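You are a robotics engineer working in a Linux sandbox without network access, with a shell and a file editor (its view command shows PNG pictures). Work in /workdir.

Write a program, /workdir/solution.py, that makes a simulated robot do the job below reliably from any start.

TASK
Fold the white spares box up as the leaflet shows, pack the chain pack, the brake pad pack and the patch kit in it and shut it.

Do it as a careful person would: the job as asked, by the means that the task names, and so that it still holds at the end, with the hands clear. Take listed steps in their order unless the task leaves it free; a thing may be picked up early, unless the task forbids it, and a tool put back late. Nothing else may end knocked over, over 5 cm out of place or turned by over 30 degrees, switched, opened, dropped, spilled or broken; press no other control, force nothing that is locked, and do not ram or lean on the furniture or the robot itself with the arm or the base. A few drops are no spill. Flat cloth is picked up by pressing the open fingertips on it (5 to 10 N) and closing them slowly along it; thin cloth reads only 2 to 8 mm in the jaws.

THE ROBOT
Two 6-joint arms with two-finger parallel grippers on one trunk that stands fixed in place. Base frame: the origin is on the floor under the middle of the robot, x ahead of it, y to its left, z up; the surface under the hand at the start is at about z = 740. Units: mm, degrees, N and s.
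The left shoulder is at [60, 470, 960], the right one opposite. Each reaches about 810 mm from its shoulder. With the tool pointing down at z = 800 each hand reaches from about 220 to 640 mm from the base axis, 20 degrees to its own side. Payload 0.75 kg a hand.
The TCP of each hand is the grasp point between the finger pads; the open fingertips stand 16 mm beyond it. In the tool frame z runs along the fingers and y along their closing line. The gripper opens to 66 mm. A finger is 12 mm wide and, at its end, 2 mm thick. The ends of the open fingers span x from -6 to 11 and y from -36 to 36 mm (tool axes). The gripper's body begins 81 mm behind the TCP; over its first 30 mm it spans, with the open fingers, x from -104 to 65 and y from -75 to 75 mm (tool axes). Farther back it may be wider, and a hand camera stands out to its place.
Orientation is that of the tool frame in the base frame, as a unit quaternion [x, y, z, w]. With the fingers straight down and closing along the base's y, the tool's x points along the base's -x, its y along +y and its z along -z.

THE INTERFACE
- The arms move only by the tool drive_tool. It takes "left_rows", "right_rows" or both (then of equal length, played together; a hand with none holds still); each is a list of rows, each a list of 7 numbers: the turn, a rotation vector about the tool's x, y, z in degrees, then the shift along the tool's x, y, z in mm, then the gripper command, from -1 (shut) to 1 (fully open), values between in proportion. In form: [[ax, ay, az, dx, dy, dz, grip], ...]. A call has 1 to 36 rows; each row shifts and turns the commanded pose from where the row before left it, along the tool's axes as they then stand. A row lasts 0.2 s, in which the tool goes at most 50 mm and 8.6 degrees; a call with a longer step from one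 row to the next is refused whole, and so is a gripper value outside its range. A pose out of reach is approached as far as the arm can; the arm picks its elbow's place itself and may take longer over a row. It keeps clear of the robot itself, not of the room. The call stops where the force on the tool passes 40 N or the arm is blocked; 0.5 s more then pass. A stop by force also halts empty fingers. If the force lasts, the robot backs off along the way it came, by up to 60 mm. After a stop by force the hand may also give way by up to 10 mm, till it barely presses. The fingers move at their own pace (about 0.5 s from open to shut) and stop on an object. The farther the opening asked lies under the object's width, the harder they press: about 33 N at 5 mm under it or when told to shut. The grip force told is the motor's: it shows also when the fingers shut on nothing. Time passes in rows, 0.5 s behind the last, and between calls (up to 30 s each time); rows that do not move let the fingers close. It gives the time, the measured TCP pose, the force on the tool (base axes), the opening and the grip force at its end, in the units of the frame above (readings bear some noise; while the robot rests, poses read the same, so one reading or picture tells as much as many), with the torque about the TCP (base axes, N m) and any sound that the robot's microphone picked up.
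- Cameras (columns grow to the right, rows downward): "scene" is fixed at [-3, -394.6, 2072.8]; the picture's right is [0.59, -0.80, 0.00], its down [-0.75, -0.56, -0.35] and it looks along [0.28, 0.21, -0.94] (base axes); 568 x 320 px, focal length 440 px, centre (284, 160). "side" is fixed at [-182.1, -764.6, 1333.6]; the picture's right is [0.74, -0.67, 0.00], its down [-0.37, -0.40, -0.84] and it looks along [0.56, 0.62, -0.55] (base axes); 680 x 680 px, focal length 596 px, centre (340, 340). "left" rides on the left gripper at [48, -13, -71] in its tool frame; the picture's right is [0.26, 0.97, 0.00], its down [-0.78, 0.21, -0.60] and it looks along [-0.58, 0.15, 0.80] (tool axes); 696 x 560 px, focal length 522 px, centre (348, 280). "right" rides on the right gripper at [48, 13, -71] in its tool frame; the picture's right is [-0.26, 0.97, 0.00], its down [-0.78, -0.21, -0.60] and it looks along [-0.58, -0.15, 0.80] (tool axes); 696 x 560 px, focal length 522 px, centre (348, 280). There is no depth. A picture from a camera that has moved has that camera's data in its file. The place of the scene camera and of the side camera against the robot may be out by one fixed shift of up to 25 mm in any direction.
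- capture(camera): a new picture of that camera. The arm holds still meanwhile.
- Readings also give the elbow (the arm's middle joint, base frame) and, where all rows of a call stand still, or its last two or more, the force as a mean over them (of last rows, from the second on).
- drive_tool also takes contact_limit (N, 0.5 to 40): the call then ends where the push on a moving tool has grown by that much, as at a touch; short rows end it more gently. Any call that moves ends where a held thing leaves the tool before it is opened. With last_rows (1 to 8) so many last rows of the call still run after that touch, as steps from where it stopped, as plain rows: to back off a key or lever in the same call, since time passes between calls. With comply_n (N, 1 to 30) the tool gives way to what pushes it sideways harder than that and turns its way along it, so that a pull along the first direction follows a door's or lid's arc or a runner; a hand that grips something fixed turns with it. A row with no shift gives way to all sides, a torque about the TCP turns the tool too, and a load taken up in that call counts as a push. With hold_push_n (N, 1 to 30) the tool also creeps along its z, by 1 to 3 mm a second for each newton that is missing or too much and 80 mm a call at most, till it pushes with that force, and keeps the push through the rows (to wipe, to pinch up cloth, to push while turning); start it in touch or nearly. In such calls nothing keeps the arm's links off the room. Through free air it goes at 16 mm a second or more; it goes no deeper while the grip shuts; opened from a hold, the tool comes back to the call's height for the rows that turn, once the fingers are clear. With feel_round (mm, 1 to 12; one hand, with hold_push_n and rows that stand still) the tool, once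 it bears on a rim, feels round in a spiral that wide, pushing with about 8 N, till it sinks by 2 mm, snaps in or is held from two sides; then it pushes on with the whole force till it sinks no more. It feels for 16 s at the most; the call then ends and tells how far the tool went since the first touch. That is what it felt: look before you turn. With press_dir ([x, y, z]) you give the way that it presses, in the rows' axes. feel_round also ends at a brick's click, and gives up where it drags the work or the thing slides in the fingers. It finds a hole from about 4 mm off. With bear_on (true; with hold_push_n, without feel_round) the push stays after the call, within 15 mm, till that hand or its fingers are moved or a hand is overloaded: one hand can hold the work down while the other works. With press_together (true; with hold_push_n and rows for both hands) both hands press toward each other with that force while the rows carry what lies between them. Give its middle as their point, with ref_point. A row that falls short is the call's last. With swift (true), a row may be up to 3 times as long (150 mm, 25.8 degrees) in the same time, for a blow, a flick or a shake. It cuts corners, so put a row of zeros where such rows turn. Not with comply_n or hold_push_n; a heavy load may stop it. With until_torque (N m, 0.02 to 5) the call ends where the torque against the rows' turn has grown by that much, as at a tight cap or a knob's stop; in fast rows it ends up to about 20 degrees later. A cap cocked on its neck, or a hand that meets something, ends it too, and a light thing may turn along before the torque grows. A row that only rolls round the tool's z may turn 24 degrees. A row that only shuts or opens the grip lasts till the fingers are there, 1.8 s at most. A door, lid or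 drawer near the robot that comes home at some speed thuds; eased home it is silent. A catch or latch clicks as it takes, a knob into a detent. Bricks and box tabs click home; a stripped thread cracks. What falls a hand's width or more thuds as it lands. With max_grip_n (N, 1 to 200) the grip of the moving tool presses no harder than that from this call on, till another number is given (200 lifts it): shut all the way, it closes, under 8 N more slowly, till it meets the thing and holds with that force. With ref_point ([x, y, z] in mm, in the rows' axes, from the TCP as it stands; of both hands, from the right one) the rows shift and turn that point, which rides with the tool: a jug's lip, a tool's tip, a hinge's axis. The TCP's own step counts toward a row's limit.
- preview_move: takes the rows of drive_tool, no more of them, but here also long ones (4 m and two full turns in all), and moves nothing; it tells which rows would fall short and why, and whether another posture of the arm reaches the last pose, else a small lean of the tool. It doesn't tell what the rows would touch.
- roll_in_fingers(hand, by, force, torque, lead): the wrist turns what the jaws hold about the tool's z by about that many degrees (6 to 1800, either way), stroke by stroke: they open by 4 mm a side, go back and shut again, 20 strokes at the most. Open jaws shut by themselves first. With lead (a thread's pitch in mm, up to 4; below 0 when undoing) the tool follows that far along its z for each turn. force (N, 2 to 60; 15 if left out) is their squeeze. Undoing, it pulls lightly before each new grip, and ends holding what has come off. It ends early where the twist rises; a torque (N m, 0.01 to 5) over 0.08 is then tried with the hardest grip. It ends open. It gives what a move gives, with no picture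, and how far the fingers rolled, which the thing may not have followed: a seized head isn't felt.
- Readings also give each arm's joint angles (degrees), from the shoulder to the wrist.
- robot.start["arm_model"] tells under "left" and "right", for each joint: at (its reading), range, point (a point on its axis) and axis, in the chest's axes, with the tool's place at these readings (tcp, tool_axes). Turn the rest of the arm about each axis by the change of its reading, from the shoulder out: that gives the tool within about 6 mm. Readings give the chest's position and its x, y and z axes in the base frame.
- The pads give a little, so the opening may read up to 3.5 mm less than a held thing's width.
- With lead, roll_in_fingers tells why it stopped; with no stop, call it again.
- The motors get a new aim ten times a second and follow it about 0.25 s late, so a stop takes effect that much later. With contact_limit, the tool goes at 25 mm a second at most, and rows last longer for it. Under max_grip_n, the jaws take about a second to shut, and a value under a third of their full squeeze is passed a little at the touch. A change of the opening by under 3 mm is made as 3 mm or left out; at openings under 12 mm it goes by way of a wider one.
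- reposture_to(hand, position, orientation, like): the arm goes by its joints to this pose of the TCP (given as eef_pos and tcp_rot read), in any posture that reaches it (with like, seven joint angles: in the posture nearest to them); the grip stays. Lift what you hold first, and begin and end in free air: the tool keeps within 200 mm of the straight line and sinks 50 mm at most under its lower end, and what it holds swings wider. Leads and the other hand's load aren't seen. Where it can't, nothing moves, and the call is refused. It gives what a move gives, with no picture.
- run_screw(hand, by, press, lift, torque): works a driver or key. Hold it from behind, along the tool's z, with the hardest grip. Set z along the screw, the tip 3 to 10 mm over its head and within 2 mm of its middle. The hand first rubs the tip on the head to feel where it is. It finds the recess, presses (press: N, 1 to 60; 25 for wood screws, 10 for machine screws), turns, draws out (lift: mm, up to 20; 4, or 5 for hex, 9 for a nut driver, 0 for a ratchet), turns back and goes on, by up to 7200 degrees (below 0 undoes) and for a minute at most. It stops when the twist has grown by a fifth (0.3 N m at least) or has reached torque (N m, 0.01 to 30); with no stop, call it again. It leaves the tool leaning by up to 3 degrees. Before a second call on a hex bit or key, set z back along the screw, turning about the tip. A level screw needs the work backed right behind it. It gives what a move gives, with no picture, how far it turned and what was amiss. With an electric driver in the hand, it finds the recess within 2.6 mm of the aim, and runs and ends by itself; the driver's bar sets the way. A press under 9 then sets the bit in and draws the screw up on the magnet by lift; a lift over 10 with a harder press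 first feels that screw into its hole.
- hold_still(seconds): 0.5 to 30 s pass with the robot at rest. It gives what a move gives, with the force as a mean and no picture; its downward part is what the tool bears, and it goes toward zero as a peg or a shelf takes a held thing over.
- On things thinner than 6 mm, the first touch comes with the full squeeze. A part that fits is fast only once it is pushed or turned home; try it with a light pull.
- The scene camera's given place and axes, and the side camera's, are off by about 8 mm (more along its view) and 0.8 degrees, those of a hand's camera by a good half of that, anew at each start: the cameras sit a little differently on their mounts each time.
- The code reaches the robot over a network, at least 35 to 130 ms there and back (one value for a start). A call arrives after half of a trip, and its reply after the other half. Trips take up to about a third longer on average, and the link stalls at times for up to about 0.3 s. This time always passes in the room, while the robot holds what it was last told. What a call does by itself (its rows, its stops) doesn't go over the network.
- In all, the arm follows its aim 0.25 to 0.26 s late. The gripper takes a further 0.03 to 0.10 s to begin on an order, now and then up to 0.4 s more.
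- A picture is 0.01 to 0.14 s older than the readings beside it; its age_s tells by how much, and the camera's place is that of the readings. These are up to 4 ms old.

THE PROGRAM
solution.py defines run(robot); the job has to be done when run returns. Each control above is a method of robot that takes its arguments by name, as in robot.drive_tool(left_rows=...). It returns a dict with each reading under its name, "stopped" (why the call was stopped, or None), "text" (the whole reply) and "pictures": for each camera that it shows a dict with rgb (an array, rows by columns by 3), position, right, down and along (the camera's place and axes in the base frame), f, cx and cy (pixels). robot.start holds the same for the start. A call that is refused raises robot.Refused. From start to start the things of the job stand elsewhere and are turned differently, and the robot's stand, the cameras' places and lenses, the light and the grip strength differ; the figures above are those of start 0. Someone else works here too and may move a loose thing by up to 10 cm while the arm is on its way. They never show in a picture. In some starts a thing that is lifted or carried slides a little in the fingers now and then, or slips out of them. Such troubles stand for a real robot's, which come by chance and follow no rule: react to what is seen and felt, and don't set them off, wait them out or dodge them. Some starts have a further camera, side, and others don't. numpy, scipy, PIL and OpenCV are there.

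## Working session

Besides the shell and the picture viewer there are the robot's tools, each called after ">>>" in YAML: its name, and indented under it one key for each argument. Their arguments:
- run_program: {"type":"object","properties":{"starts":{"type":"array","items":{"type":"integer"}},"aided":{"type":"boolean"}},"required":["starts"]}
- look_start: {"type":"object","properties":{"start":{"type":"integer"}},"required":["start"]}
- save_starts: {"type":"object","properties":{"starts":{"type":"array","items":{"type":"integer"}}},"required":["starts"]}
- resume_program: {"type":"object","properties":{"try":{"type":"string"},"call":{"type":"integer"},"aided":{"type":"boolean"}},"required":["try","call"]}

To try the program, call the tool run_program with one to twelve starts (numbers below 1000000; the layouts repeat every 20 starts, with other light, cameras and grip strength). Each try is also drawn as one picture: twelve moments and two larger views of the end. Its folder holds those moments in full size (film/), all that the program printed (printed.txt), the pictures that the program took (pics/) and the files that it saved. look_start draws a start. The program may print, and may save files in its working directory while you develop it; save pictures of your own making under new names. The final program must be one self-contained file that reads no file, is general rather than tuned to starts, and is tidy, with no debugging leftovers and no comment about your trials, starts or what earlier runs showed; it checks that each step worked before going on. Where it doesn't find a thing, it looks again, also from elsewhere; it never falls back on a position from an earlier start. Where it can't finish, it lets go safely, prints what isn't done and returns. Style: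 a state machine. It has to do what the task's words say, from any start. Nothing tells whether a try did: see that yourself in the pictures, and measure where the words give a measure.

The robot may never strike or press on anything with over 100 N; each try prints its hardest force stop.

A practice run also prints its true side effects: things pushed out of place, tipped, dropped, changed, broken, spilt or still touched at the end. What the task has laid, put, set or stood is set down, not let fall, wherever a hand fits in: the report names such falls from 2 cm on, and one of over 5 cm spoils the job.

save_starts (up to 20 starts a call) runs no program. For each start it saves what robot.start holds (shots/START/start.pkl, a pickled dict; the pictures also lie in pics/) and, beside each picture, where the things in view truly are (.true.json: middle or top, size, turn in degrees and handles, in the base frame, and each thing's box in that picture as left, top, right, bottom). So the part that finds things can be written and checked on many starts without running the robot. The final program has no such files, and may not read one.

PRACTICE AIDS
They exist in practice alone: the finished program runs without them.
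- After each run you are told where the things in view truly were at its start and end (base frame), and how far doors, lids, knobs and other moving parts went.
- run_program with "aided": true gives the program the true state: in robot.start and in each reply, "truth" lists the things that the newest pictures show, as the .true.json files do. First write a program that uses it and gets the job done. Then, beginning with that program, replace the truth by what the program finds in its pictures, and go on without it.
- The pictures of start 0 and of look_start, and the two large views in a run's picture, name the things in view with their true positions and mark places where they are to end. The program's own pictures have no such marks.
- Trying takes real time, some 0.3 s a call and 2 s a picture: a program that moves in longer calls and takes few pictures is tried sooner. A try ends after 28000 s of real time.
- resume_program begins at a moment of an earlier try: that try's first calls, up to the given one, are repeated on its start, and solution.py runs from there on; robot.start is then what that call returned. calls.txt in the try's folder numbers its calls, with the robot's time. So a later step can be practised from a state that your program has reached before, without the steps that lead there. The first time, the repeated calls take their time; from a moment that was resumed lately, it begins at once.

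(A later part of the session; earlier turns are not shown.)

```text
truly, parts that move: white spares box front wall turns from 90 (shut) to 0 (open) degrees: -0 at the start, -2 to 90.5 on the way, 89.5 at the end; white spares box right front ear turns from 90 (shut) to 0 (open) degrees: -0 at the start, -24.7 to 149.3 on the way, 89.6 at the end; white spares box wall top turns from 90 (shut) to 0 (open) degrees: -0 at the start, -0.1 to 132.5 on the way, 85.7 at the end; white spares box right side turns from 90 (shut) to 0 (open) degrees: 0 at the start, 0 to 146.7 on the way, 89.7 at the end; white spares box inner wall turns from 90 (shut) to 0 (open) degrees: -0 at the start, -0 to 107.8 on the way, 93.5 at the end; white spares box back wall turns from 90 (shut) to 0 (open) degrees: -0 at the start, -0.8 to 90.5 on the way, 49.2 at the end; white spares box left front ear turns from 90 (shut) to 0 (open) degrees: -0 at the start, -35.7 to 150.1 on the way, 89.6 at the end; white spares box left side turns from 90 (shut) to 0 (open) degrees: 0 at the start, 0 to 150.2 on the way, 89.9 at the end
The box is folded, packed and shut.

start 253: the program ran to its end; ended at 1565 s after 658 calls; force stops 0; side effects: none; picture: runs/134_start253/film.png
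truly, at the start (base frame, mm): white spares box middle [375.0, -244.0, 741.0], turned -173.0 degrees; chain pack middle [452.0, 153.0, 759.0], turned -69.0 degrees; white spares box inside top [375.0, -246.0, 743.0], turned -173.0 degrees; brake pad pack middle [370.0, 123.0, 758.0], turned -72.0 degrees; patch kit middle [290.0, 95.0, 758.0], turned -76.0 degrees; white spares box back wall middle [387.0, -352.0, 741.0], turned to -0.0 degrees (shut 90.0, open 0.0); white spares box left side middle [497.0, -230.0, 741.0], turned to 0.0 degrees (shut 90.0, open 0.0); white spares box left back ear middle [509.0, -337.0, 741.0], turned to 0.0 degrees (shut 90.0, open 0.0); white spares box front wall middle [362.0, -137.0, 741.0], turned to -0.0 degrees (shut 90.0, open 0.0); white spares box left front ear middle [485.0, -123.0, 741.0], turned to -0.0 degrees (shut 90.0, open 0.0); white spares box right side middle [252.0, -258.0, 741.0], turned to 0.0 degrees (shut 90.0, open 0.0); white spares box right back ear middle [264.0, -365.0, 741.0], turned to 0.0 degrees (shut 90.0, open 0.0); white spares box lid middle [398.0, -454.0, 741.0], turned to 0.0 degrees (shut 90.0, open 0.0); white spares box wall top middle [359.0, -107.0, 741.0], turned to -0.0 degrees (shut 90.0, open 0.0); white spares box left lid wing middle [511.0, -445.0, 741.0], turned to 0.0 degrees (shut 90.0, open 0.0); box leaflet middle [687.0, -280.0, 873.0], turned -83.0 degrees
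truly, at the end (base frame, mm): white spares box middle [353.0, -87.0, 741.0], turned 176.0 degrees; chain pack middle [405.0, -99.0, 753.0], turned -95.0 degrees; white spares box inside top [352.0, -89.0, 743.0], turned 176.0 degrees; brake pad pack middle [295.0, -85.0, 752.0], turned -92.0 degrees; patch kit middle [350.0, -85.0, 752.0], turned -93.0 degrees; white spares box back wall middle [347.0, -170.0, 768.0], turned to 87.8 degrees (shut 90.0, open 0.0); white spares box right back ear middle [280.0, -161.0, 768.0], turned to 89.6 degrees (shut 90.0, open 0.0); spares board middle [370.0, 123.0, 744.0], turned -70.0 degrees; white spares box left back ear middle [414.0, -170.0, 768.0], turned to 89.5 degrees (shut 90.0, open 0.0); white spares box lid middle [352.0, -94.0, 791.0], turned to 94.7 degrees (shut 90.0, open 0.0); white spares box wall top middle [358.0, -9.0, 795.0], turned to 84.4 degrees (shut 90.0, open 0.0); white spares box right lid wing middle [262.0, -86.0, 771.0], turned to 93.6 degrees (shut 90.0, open 0.0); white spares box right front ear middle [291.0, -5.0, 768.0], turned to 89.6 degrees (shut 90.0, open 0.0); white spares box front wall middle [358.0, -6.0, 768.0], turned to 89.5 degrees (shut 90.0, open 0.0); white spares box right side middle [256.0, -81.0, 768.0], turned to 89.7 degrees (shut 90.0, open 0.0); white spares box inner wall middle [358.0, -13.0, 769.0], turned to 94.8 degrees (shut 90.0, open 0.0)
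truly, parts that move: white spares box back wall turns from 90 (shut) to 0 (open) degrees: -0 at the start, -0.8 to 90.5 on the way, 87.8 at the end; white spares box left side turns from 90 (shut) to 0 (open) degrees: 0 at the start, 0 to 153.5 on the way, 90.3 at the end; white spares box left back ear turns from 90 (shut) to 0 (open) degrees: 0 at the start, -47.8 to 161.6 on the way, 89.5 at the end; white spares box front wall turns from 90 (shut) to 0 (open) degrees: -0 at the start, -1.9 to 90.5 on the way, 89.5 at the end; white spares box left front ear turns from 90 (shut) to 0 (open) degrees: -0 at the start, -47.5 to 150 on the way, 89.6 at the end; white spares box right side turns from 90 (shut) to 0 (open) degrees: 0 at the start, 0 to 144.3 on the way, 89.7 at the end; white spares box right back ear turns from 90 (shut) to 0 (open) degrees: 0 at the start, -18.5 to 158.2 on the way, 89.6 at the end; white spares box lid turns from 90 (shut) to 0 (open) degrees: 0 at the start, -0.4 to 94.7 on the way, 94.7 at the end
The box is folded, packed and shut.

start 254: the program ran to its end; ended at 1498 s after 625 calls; force stops 1, the hardest at 40 N; side effects: none; picture: runs/134_start254/film.png
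truly, at the start (base frame, mm): white spares box middle [401.0, -214.0, 741.0], turned 179.0 degrees; chain pack middle [487.0, 89.0, 759.0], turned -79.0 degrees; white spares box inside top [401.0, -216.0, 743.0], turned 179.0 degrees; brake pad pack middle [401.0, 74.0, 758.0], turned -82.0 degrees; patch kit middle [317.0, 59.0, 758.0], turned -86.0 degrees; spares board middle [401.0, 74.0, 744.0], turned -80.0 degrees; white spares box back wall middle [398.0, -322.0, 741.0], turned to -0.0 degrees (shut 90.0, open 0.0); white spares box right side middle [278.0, -211.0, 741.0], turned to 0.0 degrees (shut 90.0, open 0.0); white spares box right back ear middle [275.0, -319.0, 741.0], turned to 0.0 degrees (shut 90.0, open 0.0); white spares box inner wall middle [405.0, -47.0, 741.0], turned to -0.0 degrees (shut 90.0, open 0.0); white spares box front wall middle [403.0, -106.0, 741.0], turned to -0.0 degrees (shut 90.0, open 0.0); white spares box left side middle [524.0, -217.0, 741.0], turned to 0.0 degrees (shut 90.0, open 0.0); white spares box wall top middle [404.0, -76.0, 741.0], turned to -0.0 degrees (shut 90.0, open 0.0); white spares box left back ear middle [521.0, -325.0, 741.0], turned to 0.0 degrees (shut 90.0, open 0.0); white spares box right front ear middle [280.0, -104.0, 741.0], turned to -0.0 degrees (shut 90.0, open 0.0); white spares box lid middle [396.0, -425.0, 741.0], turned to 0.0 degrees (shut 90.0, open 0.0)
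truly, at the end (base frame, mm): white spares box middle [353.0, -85.0, 741.0], turned 180.0 degrees; chain pack middle [405.0, -85.0, 753.0], turned -92.0 degrees; white spares box inside top [353.0, -87.0, 743.0], turned 180.0 degrees; brake pad pack middle [294.0, -76.0, 752.0], turned -90.0 degrees; patch kit middle [349.0, -79.0, 752.0], turned -91.0 degrees; white spares box back wall middle [352.0, -167.0, 768.0], turned to 87.8 degrees (shut 90.0, open 0.0); white spares box right back ear middle [285.0, -162.0, 768.0], turned to 90.2 degrees (shut 90.0, open 0.0); white spares box left back ear middle [420.0, -163.0, 768.0], turned to 90.2 degrees (shut 90.0, open 0.0); white spares box lid middle [353.0, -92.0, 792.0], turned to 93.9 degrees (shut 90.0, open 0.0); spares board middle [401.0, 84.0, 744.0], turned -84.0 degrees; white spares box wall top middle [354.0, -6.0, 795.0], turned to 88.2 degrees (shut 90.0, open 0.0); white spares box right lid wing middle [262.0, -88.0, 772.0], turned to 92.7 degrees (shut 90.0, open 0.0); white spares box right front ear middle [286.0, -6.0, 768.0], turned to 89.6 degrees (shut 90.0, open 0.0); white spares box front wall middle [354.0, -3.0, 768.0], turned to 89.5 degrees (shut 90.0, open 0.0); white spares box right side middle [256.0, -84.0, 768.0], turned to 89.7 degrees (shut 90.0, open 0.0); white spares box inner wall middle [354.0, -10.0, 769.0], turned to 91.0 degrees (shut 90.0, open 0.0)
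truly, parts that move: white spares box back wall turns from 90 (shut) to 0 (open) degrees: -0 at the start, -1.3 to 90.6 on the way, 87.8 at the end; white spares box right side turns from 90 (shut) to 0 (open) degrees: 0 at the start, 0 to 143.9 on the way, 89.7 at the end; white spares box right back ear turns from 90 (shut) to 0 (open) degrees: 0 at the start, -17.4 to 156.5 on the way, 90.2 at the end; white spares box inner wall turns from 90 (shut) to 0 (open) degrees: -0 at the start, -0 to 104.9 on the way, 91 at the end; white spares box front wall turns from 90 (shut) to 0 (open) degrees: -0 at the start, -1.6 to 90.5 on the way, 89.5 at the end; white spares box left side turns from 90 (shut) to 0 (open) degrees: 0 at the start, 0 to 148.3 on the way, 89.7 at the end; white spares box wall top turns from 90 (shut) to 0 (open) degrees: -0 at the start, -0.1 to 136.7 on the way, 88.2 at the end; white spares box left back ear turns from 90 (shut) to 0 (open) degrees: 0 at the start, -28.4 to 158.2 on the way, 90.2 at the end
The box is folded, packed and shut.

start 255: the program ran to its end; ended at 1547 s after 646 calls; force stops 0; side effects: none; picture: runs/134_start255/film.png
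truly, at the start (base frame, mm): white spares box middle [368.0, -256.0, 741.0], turned 165.0 degrees; chain pack middle [477.0, 80.0, 759.0], turned -111.0 degrees; white spares box inside top [368.0, -258.0, 743.0], turned 165.0 degrees; brake pad pack middle [396.0, 113.0, 758.0], turned -114.0 degrees; patch kit middle [317.0, 145.0, 758.0], turned -118.0 degrees; white spares box back wall middle [340.0, -361.0, 741.0], turned to -0.0 degrees (shut 90.0, open 0.0); white spares box left side middle [487.0, -288.0, 741.0], turned to 0.0 degrees (shut 90.0, open 0.0); white spares box left back ear middle [460.0, -392.0, 741.0], turned to 0.0 degrees (shut 90.0, open 0.0); spares board middle [396.0, 113.0, 744.0], turned -112.0 degrees; white spares box front wall middle [396.0, -151.0, 741.0], turned to -0.0 degrees (shut 90.0, open 0.0); white spares box right side middle [249.0, -224.0, 741.0], turned to 0.0 degrees (shut 90.0, open 0.0); white spares box left front ear middle [515.0, -184.0, 741.0], turned to -0.0 degrees (shut 90.0, open 0.0); white spares box right back ear middle [222.0, -328.0, 741.0], turned to 0.0 degrees (shut 90.0, open 0.0); white spares box lid middle [314.0, -460.0, 741.0], turned to 0.0 degrees (shut 90.0, open 0.0); white spares box wall top middle [404.0, -123.0, 741.0], turned to -0.0 degrees (shut 90.0, open 0.0); white spares box left lid wing middle [422.0, -492.0, 741.0], turned to 0.0 degrees (shut 90.0, open 0.0)
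truly, at the end (base frame, mm): white spares box middle [349.0, -96.0, 741.0], turned 173.0 degrees; chain pack middle [407.0, -107.0, 753.0], turned -95.0 degrees; white spares box inside top [349.0, -98.0, 743.0], turned 173.0 degrees; brake pad pack middle [298.0, -88.0, 752.0], turned -95.0 degrees; patch kit middle [351.0, -94.0, 752.0], turned -97.0 degrees; white spares box back wall middle [340.0, -178.0, 768.0], turned to 87.8 degrees (shut 90.0, open 0.0); white spares box right back ear middle [273.0, -166.0, 768.0], turned to 90.3 degrees (shut 90.0, open 0.0); white spares box left back ear middle [407.0, -182.0, 768.0], turned to 89.6 degrees (shut 90.0, open 0.0); white spares box lid middle [349.0, -103.0, 793.0], turned to 93.4 degrees (shut 90.0, open 0.0); spares board middle [396.0, 113.0, 744.0], turned -112.0 degrees; white spares box wall top middle [358.0, -18.0, 795.0], turned to 83.5 degrees (shut 90.0, open 0.0); white spares box right lid wing middle [259.0, -90.0, 772.0], turned to 94.6 degrees (shut 90.0, open 0.0); white spares box right front ear middle [292.0, -10.0, 768.0], turned to 89.6 degrees (shut 90.0, open 0.0); white spares box left lid wing middle [439.0, -111.0, 772.0], turned to 93.8 degrees (shut 90.0, open 0.0); white spares box right side middle [253.0, -85.0, 768.0], turned to 89.7 degrees (shut 90.0, open 0.0); white spares box left side middle [445.0, -107.0, 768.0], turned to 90.5 degrees (shut 90.0, open 0.0)
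truly, parts that move: white spares box back wall turns from 90 (shut) to 0 (open) degrees: -0 at the start, -0.3 to 90.6 on the way, 87.8 at the end; white spares box left side turns from 90 (shut) to 0 (open) degrees: 0 at the start, 0 to 149.4 on the way, 90.5 at the end; white spares box left back ear turns from 90 (shut) to 0 (open) degrees: 0 at the start, -32.9 to 158.5 on the way, 89.6 at the end; white spares box front wall turns from 90 (shut) to 0 (open) degrees: -0 at the start, -2 to 90.5 on the way, 89.5 at the end; white spares box right side turns from 90 (shut) to 0 (open) degrees: 0 at the start, 0 to 148 on the way, 89.7 at the end; white spares box left front ear turns from 90 (shut) to 0 (open) degrees: -0 at the start, -32.5 to 150.3 on the way, 89.6 at the end; white spares box right back ear turns from 90 (shut) to 0 (open) degrees: 0 at the start, -27.8 to 157.6 on the way, 90.3 at the end; white spares box lid turns from 90 (shut) to 0 (open) degrees: 0 at the start, -0.4 to 93.4 on the way, 93.4 at the end
The box is folded, packed and shut.

start 256: the program ran to its end; ended at 1435 s after 570 calls; force stops 2, the hardest at 40 N; side effects: none; picture: runs/134_start256/film.png
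truly, at the start (base frame, mm): white spares box middle [375.0, -236.0, 741.0], turned -178.0 degrees; chain pack middle [466.0, 63.0, 759.0], turned -94.0 degrees; white spares box inside top [375.0, -237.0, 743.0], turned -178.0 degrees; brake pad pack middle [379.0, 71.0, 758.0], turned -97.0 degrees; patch kit middle [294.0, 79.0, 758.0], turned -101.0 degrees; spares board middle [379.0, 71.0, 744.0], turned -95.0 degrees; white spares box left back ear middle [502.0, -338.0, 741.0], turned to 0.0 degrees (shut 90.0, open 0.0); white spares box back wall middle [379.0, -344.0, 741.0], turned to -0.0 degrees (shut 90.0, open 0.0); white spares box left side middle [498.0, -231.0, 741.0], turned to 0.0 degrees (shut 90.0, open 0.0); white spares box inner wall middle [368.0, -68.0, 741.0], turned to -0.0 degrees (shut 90.0, open 0.0); white spares box left lid wing middle [496.0, -446.0, 741.0], turned to 0.0 degrees (shut 90.0, open 0.0); white spares box lid middle [383.0, -447.0, 741.0], turned to 0.0 degrees (shut 90.0, open 0.0); box leaflet middle [693.0, -220.0, 873.0], turned -89.0 degrees; white spares box left front ear middle [494.0, -124.0, 741.0], turned to -0.0 degrees (shut 90.0, open 0.0); white spares box front wall middle [371.0, -128.0, 741.0], turned to -0.0 degrees (shut 90.0, open 0.0); white spares box wall top middle [370.0, -98.0, 741.0], turned to -0.0 degrees (shut 90.0, open 0.0)
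truly, at the end (base frame, mm): white spares box middle [344.0, -89.0, 741.0], turned 174.0 degrees; chain pack middle [397.0, -99.0, 753.0], turned -96.0 degrees; white spares box inside top [344.0, -91.0, 743.0], turned 174.0 degrees; brake pad pack middle [292.0, -82.0, 752.0], turned -96.0 degrees; patch kit middle [344.0, -86.0, 752.0], turned -96.0 degrees; white spares box back wall middle [336.0, -171.0, 768.0], turned to 87.8 degrees (shut 90.0, open 0.0); white spares box right back ear middle [269.0, -160.0, 768.0], turned to 89.7 degrees (shut 90.0, open 0.0); white spares box left back ear middle [403.0, -174.0, 768.0], turned to 89.5 degrees (shut 90.0, open 0.0); white spares box lid middle [343.0, -96.0, 791.0], turned to 94.7 degrees (shut 90.0, open 0.0); spares board middle [379.0, 71.0, 744.0], turned -95.0 degrees; white spares box wall top middle [352.0, -11.0, 795.0], turned to 86.1 degrees (shut 90.0, open 0.0); white spares box right front ear middle [285.0, -4.0, 768.0], turned to 89.6 degrees (shut 90.0, open 0.0); white spares box right lid wing middle [253.0, -84.0, 771.0], turned to 91.5 degrees (shut 90.0, open 0.0); white spares box front wall middle [353.0, -8.0, 768.0], turned to 89.5 degrees (shut 90.0, open 0.0); white spares box left lid wing middle [434.0, -103.0, 771.0], turned to 93.3 degrees (shut 90.0, open 0.0); white spares box right side middle [248.0, -79.0, 768.0], turned to 89.7 degrees (shut 90.0, open 0.0)
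truly, parts that move: white spares box left back ear turns from 90 (shut) to 0 (open) degrees: 0 at the start, -54.2 to 157.1 on the way, 89.5 at the end; white spares box back wall turns from 90 (shut) to 0 (open) degrees: -0 at the start, -0.8 to 90.6 on the way, 87.8 at the end; white spares box left side turns from 90 (shut) to 0 (open) degrees: 0 at the start, 0 to 155.3 on the way, 90.1 at the end; white spares box inner wall turns from 90 (shut) to 0 (open) degrees: -0 at the start, -0 to 105.6 on the way, 93.1 at the end; white spares box left lid wing turns from 90 (shut) to 0 (open) degrees: 0 at the start, 0 to 157.1 on the way, 93.3 at the end; white spares box lid turns from 90 (shut) to 0 (open) degrees: 0 at the start, -0.3 to 94.7 on the way, 94.7 at the end; white spares box left front ear turns from 90 (shut) to 0 (open) degrees: -0 at the start, -53.9 to 151.6 on the way, 89.6 at the end; white spares box front wall turns from 90 (shut) to 0 (open) degrees: -0 at the start, -2.6 to 90.4 on the way, 89.5 at the end
The box is folded, packed and shut.

start 257: the program ran to its end; ended at 1363 s after 584 calls; force stops 0; side effects: none; picture: runs/134_start257/film.png
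truly, at the start (base frame, mm): white spares box middle [432.0, -261.0, 741.0], turned 163.0 degrees; chain pack middle [490.0, 93.0, 759.0], turned -96.0 degrees; white spares box inside top [432.0, -262.0, 743.0], turned 163.0 degrees; brake pad pack middle [403.0, 105.0, 758.0], turned -100.0 degrees; patch kit middle [319.0, 117.0, 758.0], turned -103.0 degrees; spares board middle [403.0, 105.0, 744.0], turned -98.0 degrees; white spares box front wall middle [465.0, -157.0, 741.0], turned to -0.0 degrees (shut 90.0, open 0.0); white spares box right side middle [315.0, -224.0, 741.0], turned to 0.0 degrees (shut 90.0, open 0.0); white spares box right front ear middle [347.0, -121.0, 741.0], turned to -0.0 degrees (shut 90.0, open 0.0); white spares box wall top middle [474.0, -129.0, 741.0], turned to -0.0 degrees (shut 90.0, open 0.0); white spares box inner wall middle [482.0, -101.0, 741.0], turned to -0.0 degrees (shut 90.0, open 0.0); white spares box back wall middle [400.0, -364.0, 741.0], turned to -0.0 degrees (shut 90.0, open 0.0); white spares box right back ear middle [283.0, -327.0, 741.0], turned to 0.0 degrees (shut 90.0, open 0.0); white spares box left side middle [550.0, -297.0, 741.0], turned to 0.0 degrees (shut 90.0, open 0.0); white spares box left front ear middle [582.0, -195.0, 741.0], turned to -0.0 degrees (shut 90.0, open 0.0); white spares box left back ear middle [518.0, -400.0, 741.0], turned to 0.0 degrees (shut 90.0, open 0.0)
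truly, at the end (base frame, mm): white spares box middle [347.0, -122.0, 741.0], turned 177.0 degrees; chain pack middle [404.0, -129.0, 753.0], turned -95.0 degrees; white spares box inside top [347.0, -123.0, 743.0], turned 177.0 degrees; brake pad pack middle [291.0, -115.0, 752.0], turned -90.0 degrees; patch kit middle [347.0, -117.0, 752.0], turned -93.0 degrees; white spares box lid flap middle [342.0, -220.0, 942.0], turned to 72.5 degrees (shut 90.0, open 0.0); white spares box lid middle [341.0, -239.0, 858.0], turned to 40.0 degrees (shut 90.0, open 0.0); white spares box right lid wing middle [250.0, -214.0, 862.0], turned to 90.7 degrees (shut 90.0, open 0.0); white spares box left lid wing middle [432.0, -223.0, 862.0], turned to 94.7 degrees (shut 90.0, open 0.0); white spares box back wall middle [342.0, -221.0, 762.0], turned to 49.0 degrees (shut 90.0, open 0.0); white spares box right back ear middle [275.0, -196.0, 768.0], turned to 90.0 degrees (shut 90.0, open 0.0); white spares box left back ear middle [410.0, -202.0, 768.0], turned to 91.2 degrees (shut 90.0, open 0.0); spares board middle [403.0, 105.0, 744.0], turned -98.0 degrees; white spares box wall top middle [350.0, -43.0, 795.0], turned to 84.0 degrees (shut 90.0, open 0.0); white spares box right side middle [250.0, -117.0, 768.0], turned to 89.2 degrees (shut 90.0, open 0.0); white spares box right front ear middle [283.0, -40.0, 768.0], turned to 89.6 degrees (shut 90.0, open 0.0)
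truly, parts that move: white spares box front wall turns from 90 (shut) to 0 (open) degrees: -0 at the start, -1.6 to 90.4 on the way, 89.5 at the end; white spares box right side turns from 90 (shut) to 0 (open) degrees: 0 at the start, 0 to 143.7 on the way, 89.2 at the end; white spares box right front ear turns from 90 (shut) to 0 (open) degrees: -0 at the start, -16.8 to 150.9 on the way, 89.6 at the end; white spares box wall top turns from 90 (shut) to 0 (open) degrees: -0 at the start, -0.1 to 133.3 on the way, 84 at the end; white spares box inner wall turns from 90 (shut) to 0 (open) degrees: -0 at the start, -0 to 107.6 on the way, 95.1 at the end; white spares box back wall turns from 90 (shut) to 0 (open) degrees: -0 at the start, -4.9 to 90.6 on the way, 49 at the end; white spares box right back ear turns from 90 (shut) to 0 (open) degrees: 0 at the start, -17 to 157.6 on the way, 90 at the end; white spares box left side turns from 90 (shut) to 0 (open) degrees: 0 at the start, 0 to 148.3 on the way, 90.4 at the end
The box is folded, packed and shut.

start 258: the program ran to its end; ended at 1598 s after 663 calls; force stops 1, the hardest at 40 N; side effects: none; picture: runs/134_start258/film.png
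truly, at the start (base frame, mm): white spares box middle [369.0, -249.0, 741.0], turned 179.0 degrees; chain pack middle [494.0, 96.0, 759.0], turned -82.0 degrees; white spares box inside top [369.0, -250.0, 743.0], turned 179.0 degrees; brake pad pack middle [406.0, 86.0, 758.0], turned -86.0 degrees; patch kit middle [322.0, 77.0, 758.0], turned -89.0 degrees; white spares box left back ear middle [491.0, -357.0, 741.0], turned to 0.0 degrees (shut 90.0, open 0.0); white spares box back wall middle [368.0, -357.0, 741.0], turned to -0.0 degrees (shut 90.0, open 0.0); box leaflet middle [651.0, -272.0, 873.0], turned -92.0 degrees; white spares box left side middle [493.0, -250.0, 741.0], turned to 0.0 degrees (shut 90.0, open 0.0); white spares box left lid wing middle [480.0, -464.0, 741.0], turned to 0.0 degrees (shut 90.0, open 0.0); white spares box lid middle [367.0, -460.0, 741.0], turned to 0.0 degrees (shut 90.0, open 0.0); spares board middle [406.0, 86.0, 744.0], turned -84.0 degrees; white spares box right back ear middle [245.0, -355.0, 741.0], turned to 0.0 degrees (shut 90.0, open 0.0); white spares box left front ear middle [494.0, -142.0, 741.0], turned to -0.0 degrees (shut 90.0, open 0.0); white spares box front wall middle [371.0, -140.0, 741.0], turned to -0.0 degrees (shut 90.0, open 0.0); white spares box right lid wing middle [255.0, -462.0, 741.0], turned to 0.0 degrees (shut 90.0, open 0.0)
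truly, at the end (base frame, mm): white spares box middle [349.0, -80.0, 741.0], turned 179.0 degrees; white spares box inside top [349.0, -82.0, 743.0], turned 179.0 degrees; white spares box back wall middle [347.0, -163.0, 768.0], turned to 87.8 degrees (shut 90.0, open 0.0); white spares box right back ear middle [280.0, -157.0, 768.0], turned to 89.5 degrees (shut 90.0, open 0.0); white spares box left back ear middle [414.0, -160.0, 768.0], turned to 89.5 degrees (shut 90.0, open 0.0); white spares box wall top middle [351.0, -2.0, 794.0], turned to 92.4 degrees (shut 90.0, open 0.0); spares board middle [406.0, 88.0, 744.0], turned -84.0 degrees; white spares box lid middle [349.0, -87.0, 791.0], turned to 94.7 degrees (shut 90.0, open 0.0); white spares box right front ear middle [284.0, 0.0, 768.0], turned to 89.6 degrees (shut 90.0, open 0.0); white spares box front wall middle [351.0, 2.0, 768.0], turned to 89.5 degrees (shut 90.0, open 0.0); white spares box inner wall middle [351.0, -6.0, 768.0], turned to 86.8 degrees (shut 90.0, open 0.0); white spares box right lid wing middle [259.0, -83.0, 771.0], turned to 95.6 degrees (shut 90.0, open 0.0); white spares box lid flap middle [351.0, -10.0, 766.0], turned to 85.1 degrees (shut 90.0, open 0.0); white spares box right side middle [252.0, -78.0, 768.0], turned to 89.7 degrees (shut 90.0, open 0.0); white spares box left front ear middle [418.0, -4.0, 768.0], turned to 89.6 degrees (shut 90.0, open 0.0); white spares box left lid wing middle [439.0, -87.0, 771.0], turned to 93.9 degrees (shut 90.0, open 0.0)
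truly, parts that move: white spares box left back ear turns from 90 (shut) to 0 (open) degrees: 0 at the start, -37.9 to 157.4 on the way, 89.5 at the end; white spares box back wall turns from 90 (shut) to 0 (open) degrees: -0 at the start, -0.9 to 90.5 on the way, 87.8 at the end; white spares box left side turns from 90 (shut) to 0 (open) degrees: 0 at the start, 0 to 150.6 on the way, 90 at the end; white spares box left lid wing turns from 90 (shut) to 0 (open) degrees: 0 at the start, 0 to 158.2 on the way, 93.9 at the end; white spares box lid turns from 90 (shut) to 0 (open) degrees: 0 at the start, -0.3 to 94.7 on the way, 94.7 at the end; white spares box right back ear turns from 90 (shut) to 0 (open) degrees: 0 at the start, -25.2 to 157.7 on the way, 89.5 at the end; white spares box left front ear turns from 90 (shut) to 0 (open) degrees: -0 at the start, -37.6 to 150.5 on the way, 89.6 at the end; white spares box front wall turns from 90 (shut) to 0 (open) degrees: -0 at the start, -1.9 to 90.5 on the way, 89.5 at the end
The box is folded, packed and shut.

start 259: the program ran to its end; ended at 2152 s after 973 calls; force stops 0; side effects: none; picture: runs/134_start259/film.png
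truly, at the start (base frame, mm): white spares box middle [366.0, -224.0, 741.0], turned -180.0 degrees; chain pack middle [461.0, 97.0, 759.0], turned -106.0 degrees; white spares box inside top [366.0, -225.0, 743.0], turned -180.0 degrees; brake pad pack middle [377.0, 123.0, 758.0], turned -110.0 degrees; patch kit middle [296.0, 149.0, 758.0], turned -113.0 degrees; white spares box front wall middle [366.0, -115.0, 741.0], turned to -0.0 degrees (shut 90.0, open 0.0); white spares box wall top middle [366.0, -85.0, 741.0], turned to -0.0 degrees (shut 90.0, open 0.0); white spares box inner wall middle [365.0, -56.0, 741.0], turned to -0.0 degrees (shut 90.0, open 0.0); white spares box right front ear middle [243.0, -116.0, 741.0], turned to -0.0 degrees (shut 90.0, open 0.0); white spares box right side middle [243.0, -224.0, 741.0], turned to 0.0 degrees (shut 90.0, open 0.0); spares board middle [377.0, 123.0, 744.0], turned -108.0 degrees; white spares box left front ear middle [489.0, -116.0, 741.0], turned to -0.0 degrees (shut 90.0, open 0.0); white spares box left side middle [489.0, -223.0, 741.0], turned to 0.0 degrees (shut 90.0, open 0.0); white spares box back wall middle [366.0, -332.0, 741.0], turned to -0.0 degrees (shut 90.0, open 0.0); white spares box right back ear middle [243.0, -331.0, 741.0], turned to 0.0 degrees (shut 90.0, open 0.0); white spares box left back ear middle [489.0, -331.0, 741.0], turned to 0.0 degrees (shut 90.0, open 0.0)
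truly, at the end (base frame, mm): white spares box middle [351.0, -89.0, 741.0], turned 175.0 degrees; chain pack middle [401.0, -96.0, 753.0], turned -96.0 degrees; white spares box inside top [351.0, -91.0, 743.0], turned 175.0 degrees; brake pad pack middle [292.0, -78.0, 752.0], turned -94.0 degrees; white spares box back wall middle [344.0, -171.0, 768.0], turned to 87.7 degrees (shut 90.0, open 0.0); white spares box right back ear middle [277.0, -161.0, 768.0], turned to 89.8 degrees (shut 90.0, open 0.0); white spares box left back ear middle [411.0, -173.0, 768.0], turned to 89.5 degrees (shut 90.0, open 0.0); spares board middle [377.0, 123.0, 744.0], turned -108.0 degrees; white spares box lid middle [350.0, -96.0, 792.0], turned to 93.9 degrees (shut 90.0, open 0.0); white spares box wall top middle [358.0, -11.0, 795.0], turned to 85.4 degrees (shut 90.0, open 0.0); white spares box right lid wing middle [260.0, -86.0, 772.0], turned to 91.7 degrees (shut 90.0, open 0.0); white spares box right side middle [255.0, -81.0, 768.0], turned to 89.7 degrees (shut 90.0, open 0.0); white spares box right front ear middle [290.0, -5.0, 768.0], turned to 89.6 degrees (shut 90.0, open 0.0); white spares box left lid wing middle [442.0, -101.0, 772.0], turned to 91.4 degrees (shut 90.0, open 0.0); white spares box front wall middle [358.0, -7.0, 768.0], turned to 89.5 degrees (shut 90.0, open 0.0); white spares box left side middle [447.0, -97.0, 768.0], turned to 89.9 degrees (shut 90.0, open 0.0)
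truly, parts that move: white spares box front wall turns from 90 (shut) to 0 (open) degrees: -0 at the start, -2.2 to 90.4 on the way, 89.5 at the end; white spares box wall top turns from 90 (shut) to 0 (open) degrees: -0 at the start, -0.1 to 133.1 on the way, 85.4 at the end; white spares box inner wall turns from 90 (shut) to 0 (open) degrees: -0 at the start, -0 to 107.5 on the way, 93.8 at the end; white spares box right front ear turns from 90 (shut) to 0 (open) degrees: -0 at the start, -22.9 to 149.5 on the way, 89.6 at the end; white spares box right side turns from 90 (shut) to 0 (open) degrees: 0 at the start, 0 to 146.1 on the way, 89.7 at the end; white spares box left front ear turns from 90 (shut) to 0 (open) degrees: -0 at the start, -24.4 to 149.5 on the way, 89.6 at the end; white spares box left side turns from 90 (shut) to 0 (open) degrees: 0 at the start, 0 to 146.7 on the way, 89.9 at the end; white spares box back wall turns from 90 (shut) to 0 (open) degrees: -0 at the start, -5.5 to 90.5 on the way, 87.7 at the end
The box is folded, packed and shut.
```

```bash
cd /workdir; for d in runs/134_*; do echo "## $d"; sed -n '/== shut/,$p' $d/log.txt | cut -c1-420 | head -6; done
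```

```text
## runs/134_start248
== shut @566 t=1301 chl1.13 [-2. -4.  0.] -0 chl1.11 [-2. -5.  0.] -0 chl0.95 [-2. -7.  0.] -0 chl0.89 [-2. -8.  0.] -0 dz-0.3 err [ 1.4 -2.   2.9] g51.7 chr0.93 [ 1. -4.  0.] 0 chl0.77 [-7. -4.  0.] 1 brl1.13 [-1. -5.  0.] -0 brl1.29 [-1. -5.  0.] -1 brl1.21 [-1. -6.  0.] -1 brl1.11 [-0. -7.  0.] -1 dz1.4 err [ 0.9 -0.2  2.8] g46.9 brr1.15 [-0. -6.  0.] -0 pal1.11 [-2. -7.  0.] 0 pal1.16 [-1. -6.  0.] 0 pal1.12 [-1.
584 shut_  > back=48 FBE=90 lid=40 || 1:90,67,67/y-116  ; m-2.2(-2.5) m-0.5(-0.4)  2:85,71,111/y-116 !! TRIP merits 117 26 118 258 258 merits 507 265
611 shut_  > x=359 y=-87 yaw=-8 back=85 lid=95 flap=85 | 1:90,58,67/y-83 front-2 ; m6.3(6.9) m-1.8(-1.6) front-3 FS-2 2:85,71,107/y-83 3:85,90,90/y-87 4:85,95,85/y-87 merits 281 171 168 173 321 <615lr back+8 lid-9 flap-26 >
== done @615 t=1465
x=359 y=-87 yaw=-8 NFE=90 front=90 rim=86 inner=93 NS=90 FFE=90 NBE=90 back=88 FS=90 FBE=90 lid=95 flap=85 NW=94 FW=93
## runs/134_start251
== shut @600 t=1398 chl1.01 [5. 2. 0.] 0 chl1.01 [6. 2. 0.] 0 chl0.98 [6. 3. 0.] 0 chl0.88 [6. 3. 0.] 0 dz0.3 err [-0.9  0.2 -2.2] g51.4 chr1.00 [6. 1. 0.] 0 brl1.06 [5. 1. 0.] 0 brl1.30 [5. 1. 0.] 0 brl1.31 [6. 1. 0.] 0 brl1.15 [6. 1. 0.] 0 dz0.3 err [-0.  -1.4  1.4] g46.9 brr1.16 [ 6. -1.  0.] 1 pal1.11 [4. 1. 0.] 0 pal1.13 [5. 0. 0.] 0 pal1.05 [6. 0. 0.] 0 pal0.97 [ 6. -0.  0.] -0 dz0.1 err [ 0.7 -3.   5.8] g35.3 
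618 shut_  > back=86 lid=69 | 1:91,66,72/y-125  ; m-2.0(-2.5) m0.1(-0.3) x+8 2:85,71,111/y-125 !! TRIP merits 136 80 97 116 260
639 shut_  > y=-92 rim=89 inner=90 FBE=91 lid=95 flap=85 | 1:90,58,72/y-97 front-2 ; m5.8(6.7) m-1.2(-0.8) front-3 2:85,72,114/y-97 3:87,86,116/y-98 4:88,95,85/y-92 merits 326 189 195 195 269
== done @643 t=1532
x=348 y=-92 yaw=-4 front=90 NS=90 rim=89 NFE=90 inner=90 back=88 FS=90 NBE=90 FFE=90 FBE=90 lid=95 NW=92 flap=85 FW=92
## runs/134_start252
== shut @566 t=1272 chl1.21 [6. 4. 0.] 1 chl1.18 [7. 5. 0.] 1 chl0.96 [6. 3. 0.] 0 chl0.88 [6. 3. 0.] 0 dz2.4 err [ 0.9 -1.3  0.1] g51.5 chr0.91 [5. 3. 0.] -0 brl1.28 [7. 4. 0.] 0 brl1.35 [6. 4. 0.] 0 brl1.18 [6. 3. 0.] 0 brl1.12 [6. 3. 0.] 0 dz-0.1 err [1.1 0.7 1. ] g46.9 brr1.17 [6. 4. 0.] 0 pal0.99 [5. 5. 0.] 0 pal1.15 [5. 4. 0.] 1 pal1.09 [5. 4. 0.] 1 pal0.98 [6. 3. 0.] 0 dz-0.0 err [-0.1  0.8 -0.6] g35.4 par1.02
582 shut_  > back=87 lid=69 | 1:90,65,76/y-124  ; m-0.6(-0.7) x+8 2:85,71,114/y-124 !! TRIP merits 152 92 116 131 245
590 shut_  > back=49 lid=40 | <588r NOFIT > !! the box is not where it was HEAL back lid <593lr back+36 lid+54 >
== done @593 t=1353
x=346 y=-124 yaw=-2 front=90 NFE=90 rim=86 NS=90 inner=94 back=49 FFE=90 FS=90 NBE=92 FBE=92 lid=40 NW=93 flap=76 FW=93
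## runs/134_start253
== shut @592 t=1389 chl1.20 [-3.  5.  0.] 2 chl1.23 [-3.  5.  0.] 2 chl1.00 [-2.  4.  0.] 2 chl0.94 [-2.  4.  0.] 2 dz-0.7 err [-0.1  0.6 -1.8] g51.4 chr0.80 [ 1. -3.  0.] 1 brl1.22 [-4.  3.  0.] 1 brl1.24 [-3.  4.  0.] 1 brl1.19 [-3.  4.  0.] 1 brl1.11 [-3.  3.  0.] 1 dz0.0 err [ 2.9 -3.2  5.7] g46.8 brr1.05 [-0. -4.  0.] 0 pal1.07 [-4.  3.  0.] 2 pal1.11 [-3.  3.  0.] 1 pal0.97 [-2.  3.  0.] 2 pal0.96 [-2.  2.  0.]
608 shut_  > back=87 lid=69 | 1:90,64,69/y-123 front-3 ; m0.5(0.5) yaw+1 front-3 2:85,70,111/y-123 !! TRIP merits 121 35 94 231 256
616 shut_  > back=49 NBE=90 lid=39 | <614r NOFIT > !! the box is not where it was <619lr back+38 NBE+8 lid+29 >
623 shut_  >  | <621r NOFIT > !! the box is not where it was
630 shut_  >  | <628r NOFIT > !! the box is not where it was
652 shut_  > y=-87 back=88 lid=95 flap=85 | 1:90,58,69/y-92 <638l NBE+8 > front-3 NBE+8 ; m6.1(7.1) m-1.9(-0.7) yaw+1 front-3 NBE+8 2:85,70,112/y-92 3:87,85,116/y-93 4:88,95,85/y-87 merits 234 159 173 154 271 <656lr NBE+8 flap-35 >
## runs/134_start254
== shut @572 t=1280 chl1.08 [0. 0. 0.] 0 chl1.11 [-0. -0.  0.] 0 chl0.96 [-0.  1.  0.] 0 chl0.87 [-1.  1.  0.] 0 dz-0.6 err [ 1.5 -1.2  1.3] g51.5 chr1.04 [-2.  0.  0.] 0 brl1.08 [-1. -0.  0.] 0 brl1.29 [-1. -0.  0.] 0 brl1.30 [-1. -0.  0.] 0 brl1.16 [-1. -0.  0.] 0 dz3.0 err [-0.2 -0.6  3. ] g46.9 brr1.17 [-1.  0.  0.] 0 pal1.09 [-1. -0.  0.] 0 pal1.11 [-1. -1.  0.] -0 pal1.11 [-0. -0.  0.] -0 pal0.95 [0. 0. 0.] -0 
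591 shut_  > back=48 NBE=91 FBE=91 lid=40 ||| 1:91,66,74/y-120  ; m-1.5(-1.9) m-1.2(-1.4)  2:86,72,115/y-120 !! TRIP merits 161 129 326 330 316 merits 565 343 568 merits 562 468
617 shut_  > y=-85 yaw=-1 back=88 inner=91 rim=88 lid=94 flap=86 || 1:90,64,74/y-103 <607l yaw+3 > yaw+3 ; m1.2(1.9) yaw+2 2:85,69,114/y-103 3:87,85,121/y-103 4:89,94,86/y-85 merits 260 142 153 144 261 <621lr y-13 lid-11 flap-18 > merits 287 322 <624lr y-13 back+8 lid-10 flap-13 >
== done @624 t=1484
x=353 y=-85 yaw=-1 back=88 NS=90 NBE=90 inner=91 front=90 FS=90 rim=88 FBE=90 NFE=90 lid=94 NW=93 flap=86 FW=90 FFE=90
## runs/134_start255
== shut @597 t=1362 chl1.11 [-4.  4.  0.] 1 chl0.98 [-3.  4.  0.] 0 chl0.80 [-4.  2.  0.] 0 chl0.71 [-3.  1.  0.] 1 dz-3.1 err [ 4.3  1.9 -0.5] g51.5 chr0.89 [0. 2. 0.] 0 brl1.17 [-3.  3.  0.] 0 brl1.31 [-3.  3.  0.] 0 brl1.03 [-3.  2.  0.] 0 brl0.83 [-4.  1.  0.] -1 dz-0.5 err [ 1.1 -2.1  0.5] g46.9 brr1.11 [-0.  1.  0.] -1 pal1.14 [-3.  1.  0.] 1 pal1.11 [-2.  1.  0.] 0 pal0.89 [-3.  0.  0.] 0 pal0.92 [-3. -0.  0.]
615 shut_  > back=48 NBE=90 lid=39 || 1:91,66,76/y-125 NW-5 ; m-2.0(-2.3) m0.4(0.8) NW-5 2:85,70,109/y-125 !! TRIP merits 106 51 88 249 254 merits 416 268
640 shut_  > y=-96 yaw=-7 back=85 FBE=91 lid=93 flap=86 | 1:90,58,76/y-94 front-2 ; m6.1(6.7) m-1.4(-0.7) front-2 2:85,71,112/y-94 3:85,87,98/y-96 4:85,93,87/y-96 merits 320 177 189 181 336 <644lr flap-16 >
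== done @644 t=1521
x=349 y=-96 yaw=-7 back=88 FS=90 FBE=90 front=90 NS=90 FFE=90 NBE=90 lid=93 rim=84 FW=94 flap=86 NW=95 inner=96 NFE=90
## runs/134_start256
== shut @523 t=1243 chl1.16 [4. 6. 0.] 1 chl1.20 [4. 6. 0.] 1 chl0.99 [4. 5. 0.] 1 chl0.88 [4. 5. 0.] 1 dz-0.7 err [ 1.1  1.  -1.7] g51.5 chr0.96 [7. 0. 0.] 1 brl1.22 [3. 5. 0.] 2 brl1.35 [3. 5. 0.] 0 brl1.29 [3. 5. 0.] 1 brl1.15 [4. 4. 0.] 1 dz-1.2 err [ 0.1  0.2 -0.9] g46.8 brr1.20 [ 7. -2.  0.] 1 pal1.11 [3. 3. 0.] 1 pal1.14 [3. 4. 0.] 1 pal1.03 [3. 4. 0.] 1 pal0.95 [3. 4. 0.] 0 dz-0.7 err [-0.3  0.3  2.2] g35.3 p
539 shut_  > FBE=91 back=48 lid=40 NBE=90 || 1:91,64,72/y-124 front-3 ; m-0.6(-0.6) front-3 2:85,71,114/y-124 !! TRIP merits 113 60 122 270 279 merits 506 350 <547lr flap+11 >
564 shut_  > y=-89 yaw=-6 back=88 lid=95 flap=85 | 1:90,59,72/y-93 x+5 front-3 flap+11 ; HEAL flap m5.5(6.1) m-0.6(-0.4) x+6 yaw+1 front-3 2:85,71,111/y-93 3:85,85,116/y-93 4:88,95,85/y-89 merits 315 191 192 186 271
== done @568 t=1411
x=344 y=-89 yaw=-6 FBE=90 back=88 FS=90 inner=93 FW=93 lid=95 FFE=90 front=90 rim=86 NW=92 flap=85 NBE=90 NFE=90 NS=90
## runs/134_start257
== shut @550 t=1258 chr0.88 [-1.  1.  0.] 0 chl0.95 [-1.  3.  0.] 1 chl1.16 [-2.  3.  0.] 0 chl1.01 [-2.  2.  0.] 0 chl0.88 [-2.  3.  0.] 0 dz0.1 err [ 0.6 -0.8 -0.1] g51.6 chr0.94 [2. 2. 0.] -0 brl1.16 [-1.  4.  0.] 0 brl1.34 [-1.  3.  0.] 1 brl1.26 [-1.  3.  0.] 1 brl1.16 [-1.  2.  0.] 0 dz0.1 err [ 1.3 -1.2  0. ] g47.0 brr1.17 [0. 1. 0.] 0 pal1.14 [-2.  1.  0.] 0 pal1.15 [-1.  2.  0.] 0 pal0.99 [-1.  1.  0.] 1 pal
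568 shut_  > back=86 lid=70 | 1:91,66,71/y-122 NS-2 ; m-2.0(-2.6) m0.3(0.0) NS-2 2:85,71,111/y-122 !! TRIP merits 130 43 108 123 263
576 shut_  > back=49 NBE=90 FBE=91 lid=40 || <574r NOFIT > !! the box is not where it was HEAL lid <583lrs back+37 lid+55 >
== done @583 t=1351
x=347 y=-122 yaw=-3 front=90 NS=89 NFE=90 rim=84 inner=95 back=49 NBE=90 FS=90 FFE=90 FBE=91 lid=40 FW=95 flap=72 NW=91
## runs/134_start258
== shut @614 t=1408 chr0.90 [-3.  6.  0.] 2 chl0.90 [-1. 10.  0.] 1 chl0.91 [ 0. 10.  0.] 1 chl0.90 [-1. 11.  0.] 1 chl0.89 [-1. 11.  0.] 0 dz1.3 err [1.5 0.4 1. ] g51.5 chr0.98 [2. 7. 0.] -0 brl1.24 [-1.  8.  0.] 1 brl1.31 [-1.  9.  0.] 1 brl0.61 [11. 28. -9.] -84 MOVED brl0.90 [-1.  9.  0.] 0 brl1.25 [-0.  9.  0.] 0 brl1.18 [-0. 10.  0.] 1 dz-0.2 err [ 0.1  0.9 -0.3] g46.8 brr1.20 [2. 4. 0.] 0 pal0.97 [-3.  6.  0.]
632 shut_  > back=48 lid=39 NBE=90 || 1:90,67,68/y-126  ; m-2.2(-2.5) m0.0(0.2) y+5 yaw+1 2:85,70,114/y-126 !! TRIP merits 183 50 116 239 240 merits 493 341 <640lr flap-7 >
657 shut_  > y=-80 back=88 lid=95 flap=85 inner=87 NS=90 rim=92 | 1:90,58,68/y-92 <645l yaw+4 flap-7 > x+5 yaw+4 flap-7 ; m4.6(6.7) m0.0(1.4) x+6 yaw+4 flap-7 2:85,70,121/y-92 3:90,79,123/y-91 4:88,95,85/y-80 merits 307 123 147 197 332 <661lr flap-25 >
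== done @661 t=1571
x=349 y=-80 yaw=-1 FBE=90 back=88 FS=90 FW=94 lid=95 NBE=90 FFE=90 front=90 NW=96 flap=85 inner=87 NS=90 rim=92 NFE=90
## runs/134_start259
== shut @908 t=1902 chl1.08 [-2. -1.  0.] 0 chl0.96 [-1. -1.  0.] 0 chl0.82 [ 0. -1.  0.] 0 chl0.77 [0. 0. 0.] 0 dz1.1 err [-0.4  0.6 -1.4] g51.5 chr0.91 [-2.  0.  0.] -1 brl1.29 [-3. -1.  0.] 0 brl1.28 [-1.  0.  0.] 0 MOVED brl0.50 [  5. -29.  -9.] 86 brl1.20 [-2. -0.  0.] 0 brl1.16 [-1. -1.  0.] 0 brl0.97 [-1. -0.  0.] 0 dz0.2 err [ 0.7 -1.7  4. ] g46.7 brr1.06 [-2.  0.  0.] 0 pal1.15 [-2.  1.  0.] -0 pal1.13 [-1. 
924 shut_  > back=88 lid=68 | 1:90,65,74/y-116 <916l front+7 inner-9 > y-7 front+7 inner-9 ; m-0.7(-0.8) y-5 front+7 flap-3 inner-9 2:85,72,115/y-116 !! TRIP merits 82 52 93 109 213 <928lr front+8 flap-8 inner-10 >
932 shut_  > back=49 NBE=90 lid=40 ||||| <930r NOFIT > !! the box is not where it was HEAL lid flap FFE NFE HEAL back lid <942lrs NS+7 > <948lr NS+7 FFE+5 >
965 shut_  > y=-89 back=88 FBE=90 lid=94 flap=86 || 1:90,60,74/y-90 front-3 NFE-4 NS+7 FFE+5 FBE+5 flap+4 ; m5.2(5.6) m0.2(-0.3) front-3 NFE-4 NS+7 FFE+5 FBE+5 flap+2 2:85,71,112/y-90 3:85,85,114/y-91 4:89,94,86/y-89 merits 296 174 188 206 295 <969lr NS+6 FFE+5 FBE+5 > merits 253 363
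== done @972 t=2143
x=351 y=-89 yaw=-5 front=90 rim=85 inner=94 NFE=90 NS=90 FFE=90 FS=90 back=88 NBE=90 FBE=90 lid=94 NW=92 flap=86 FW=91
```

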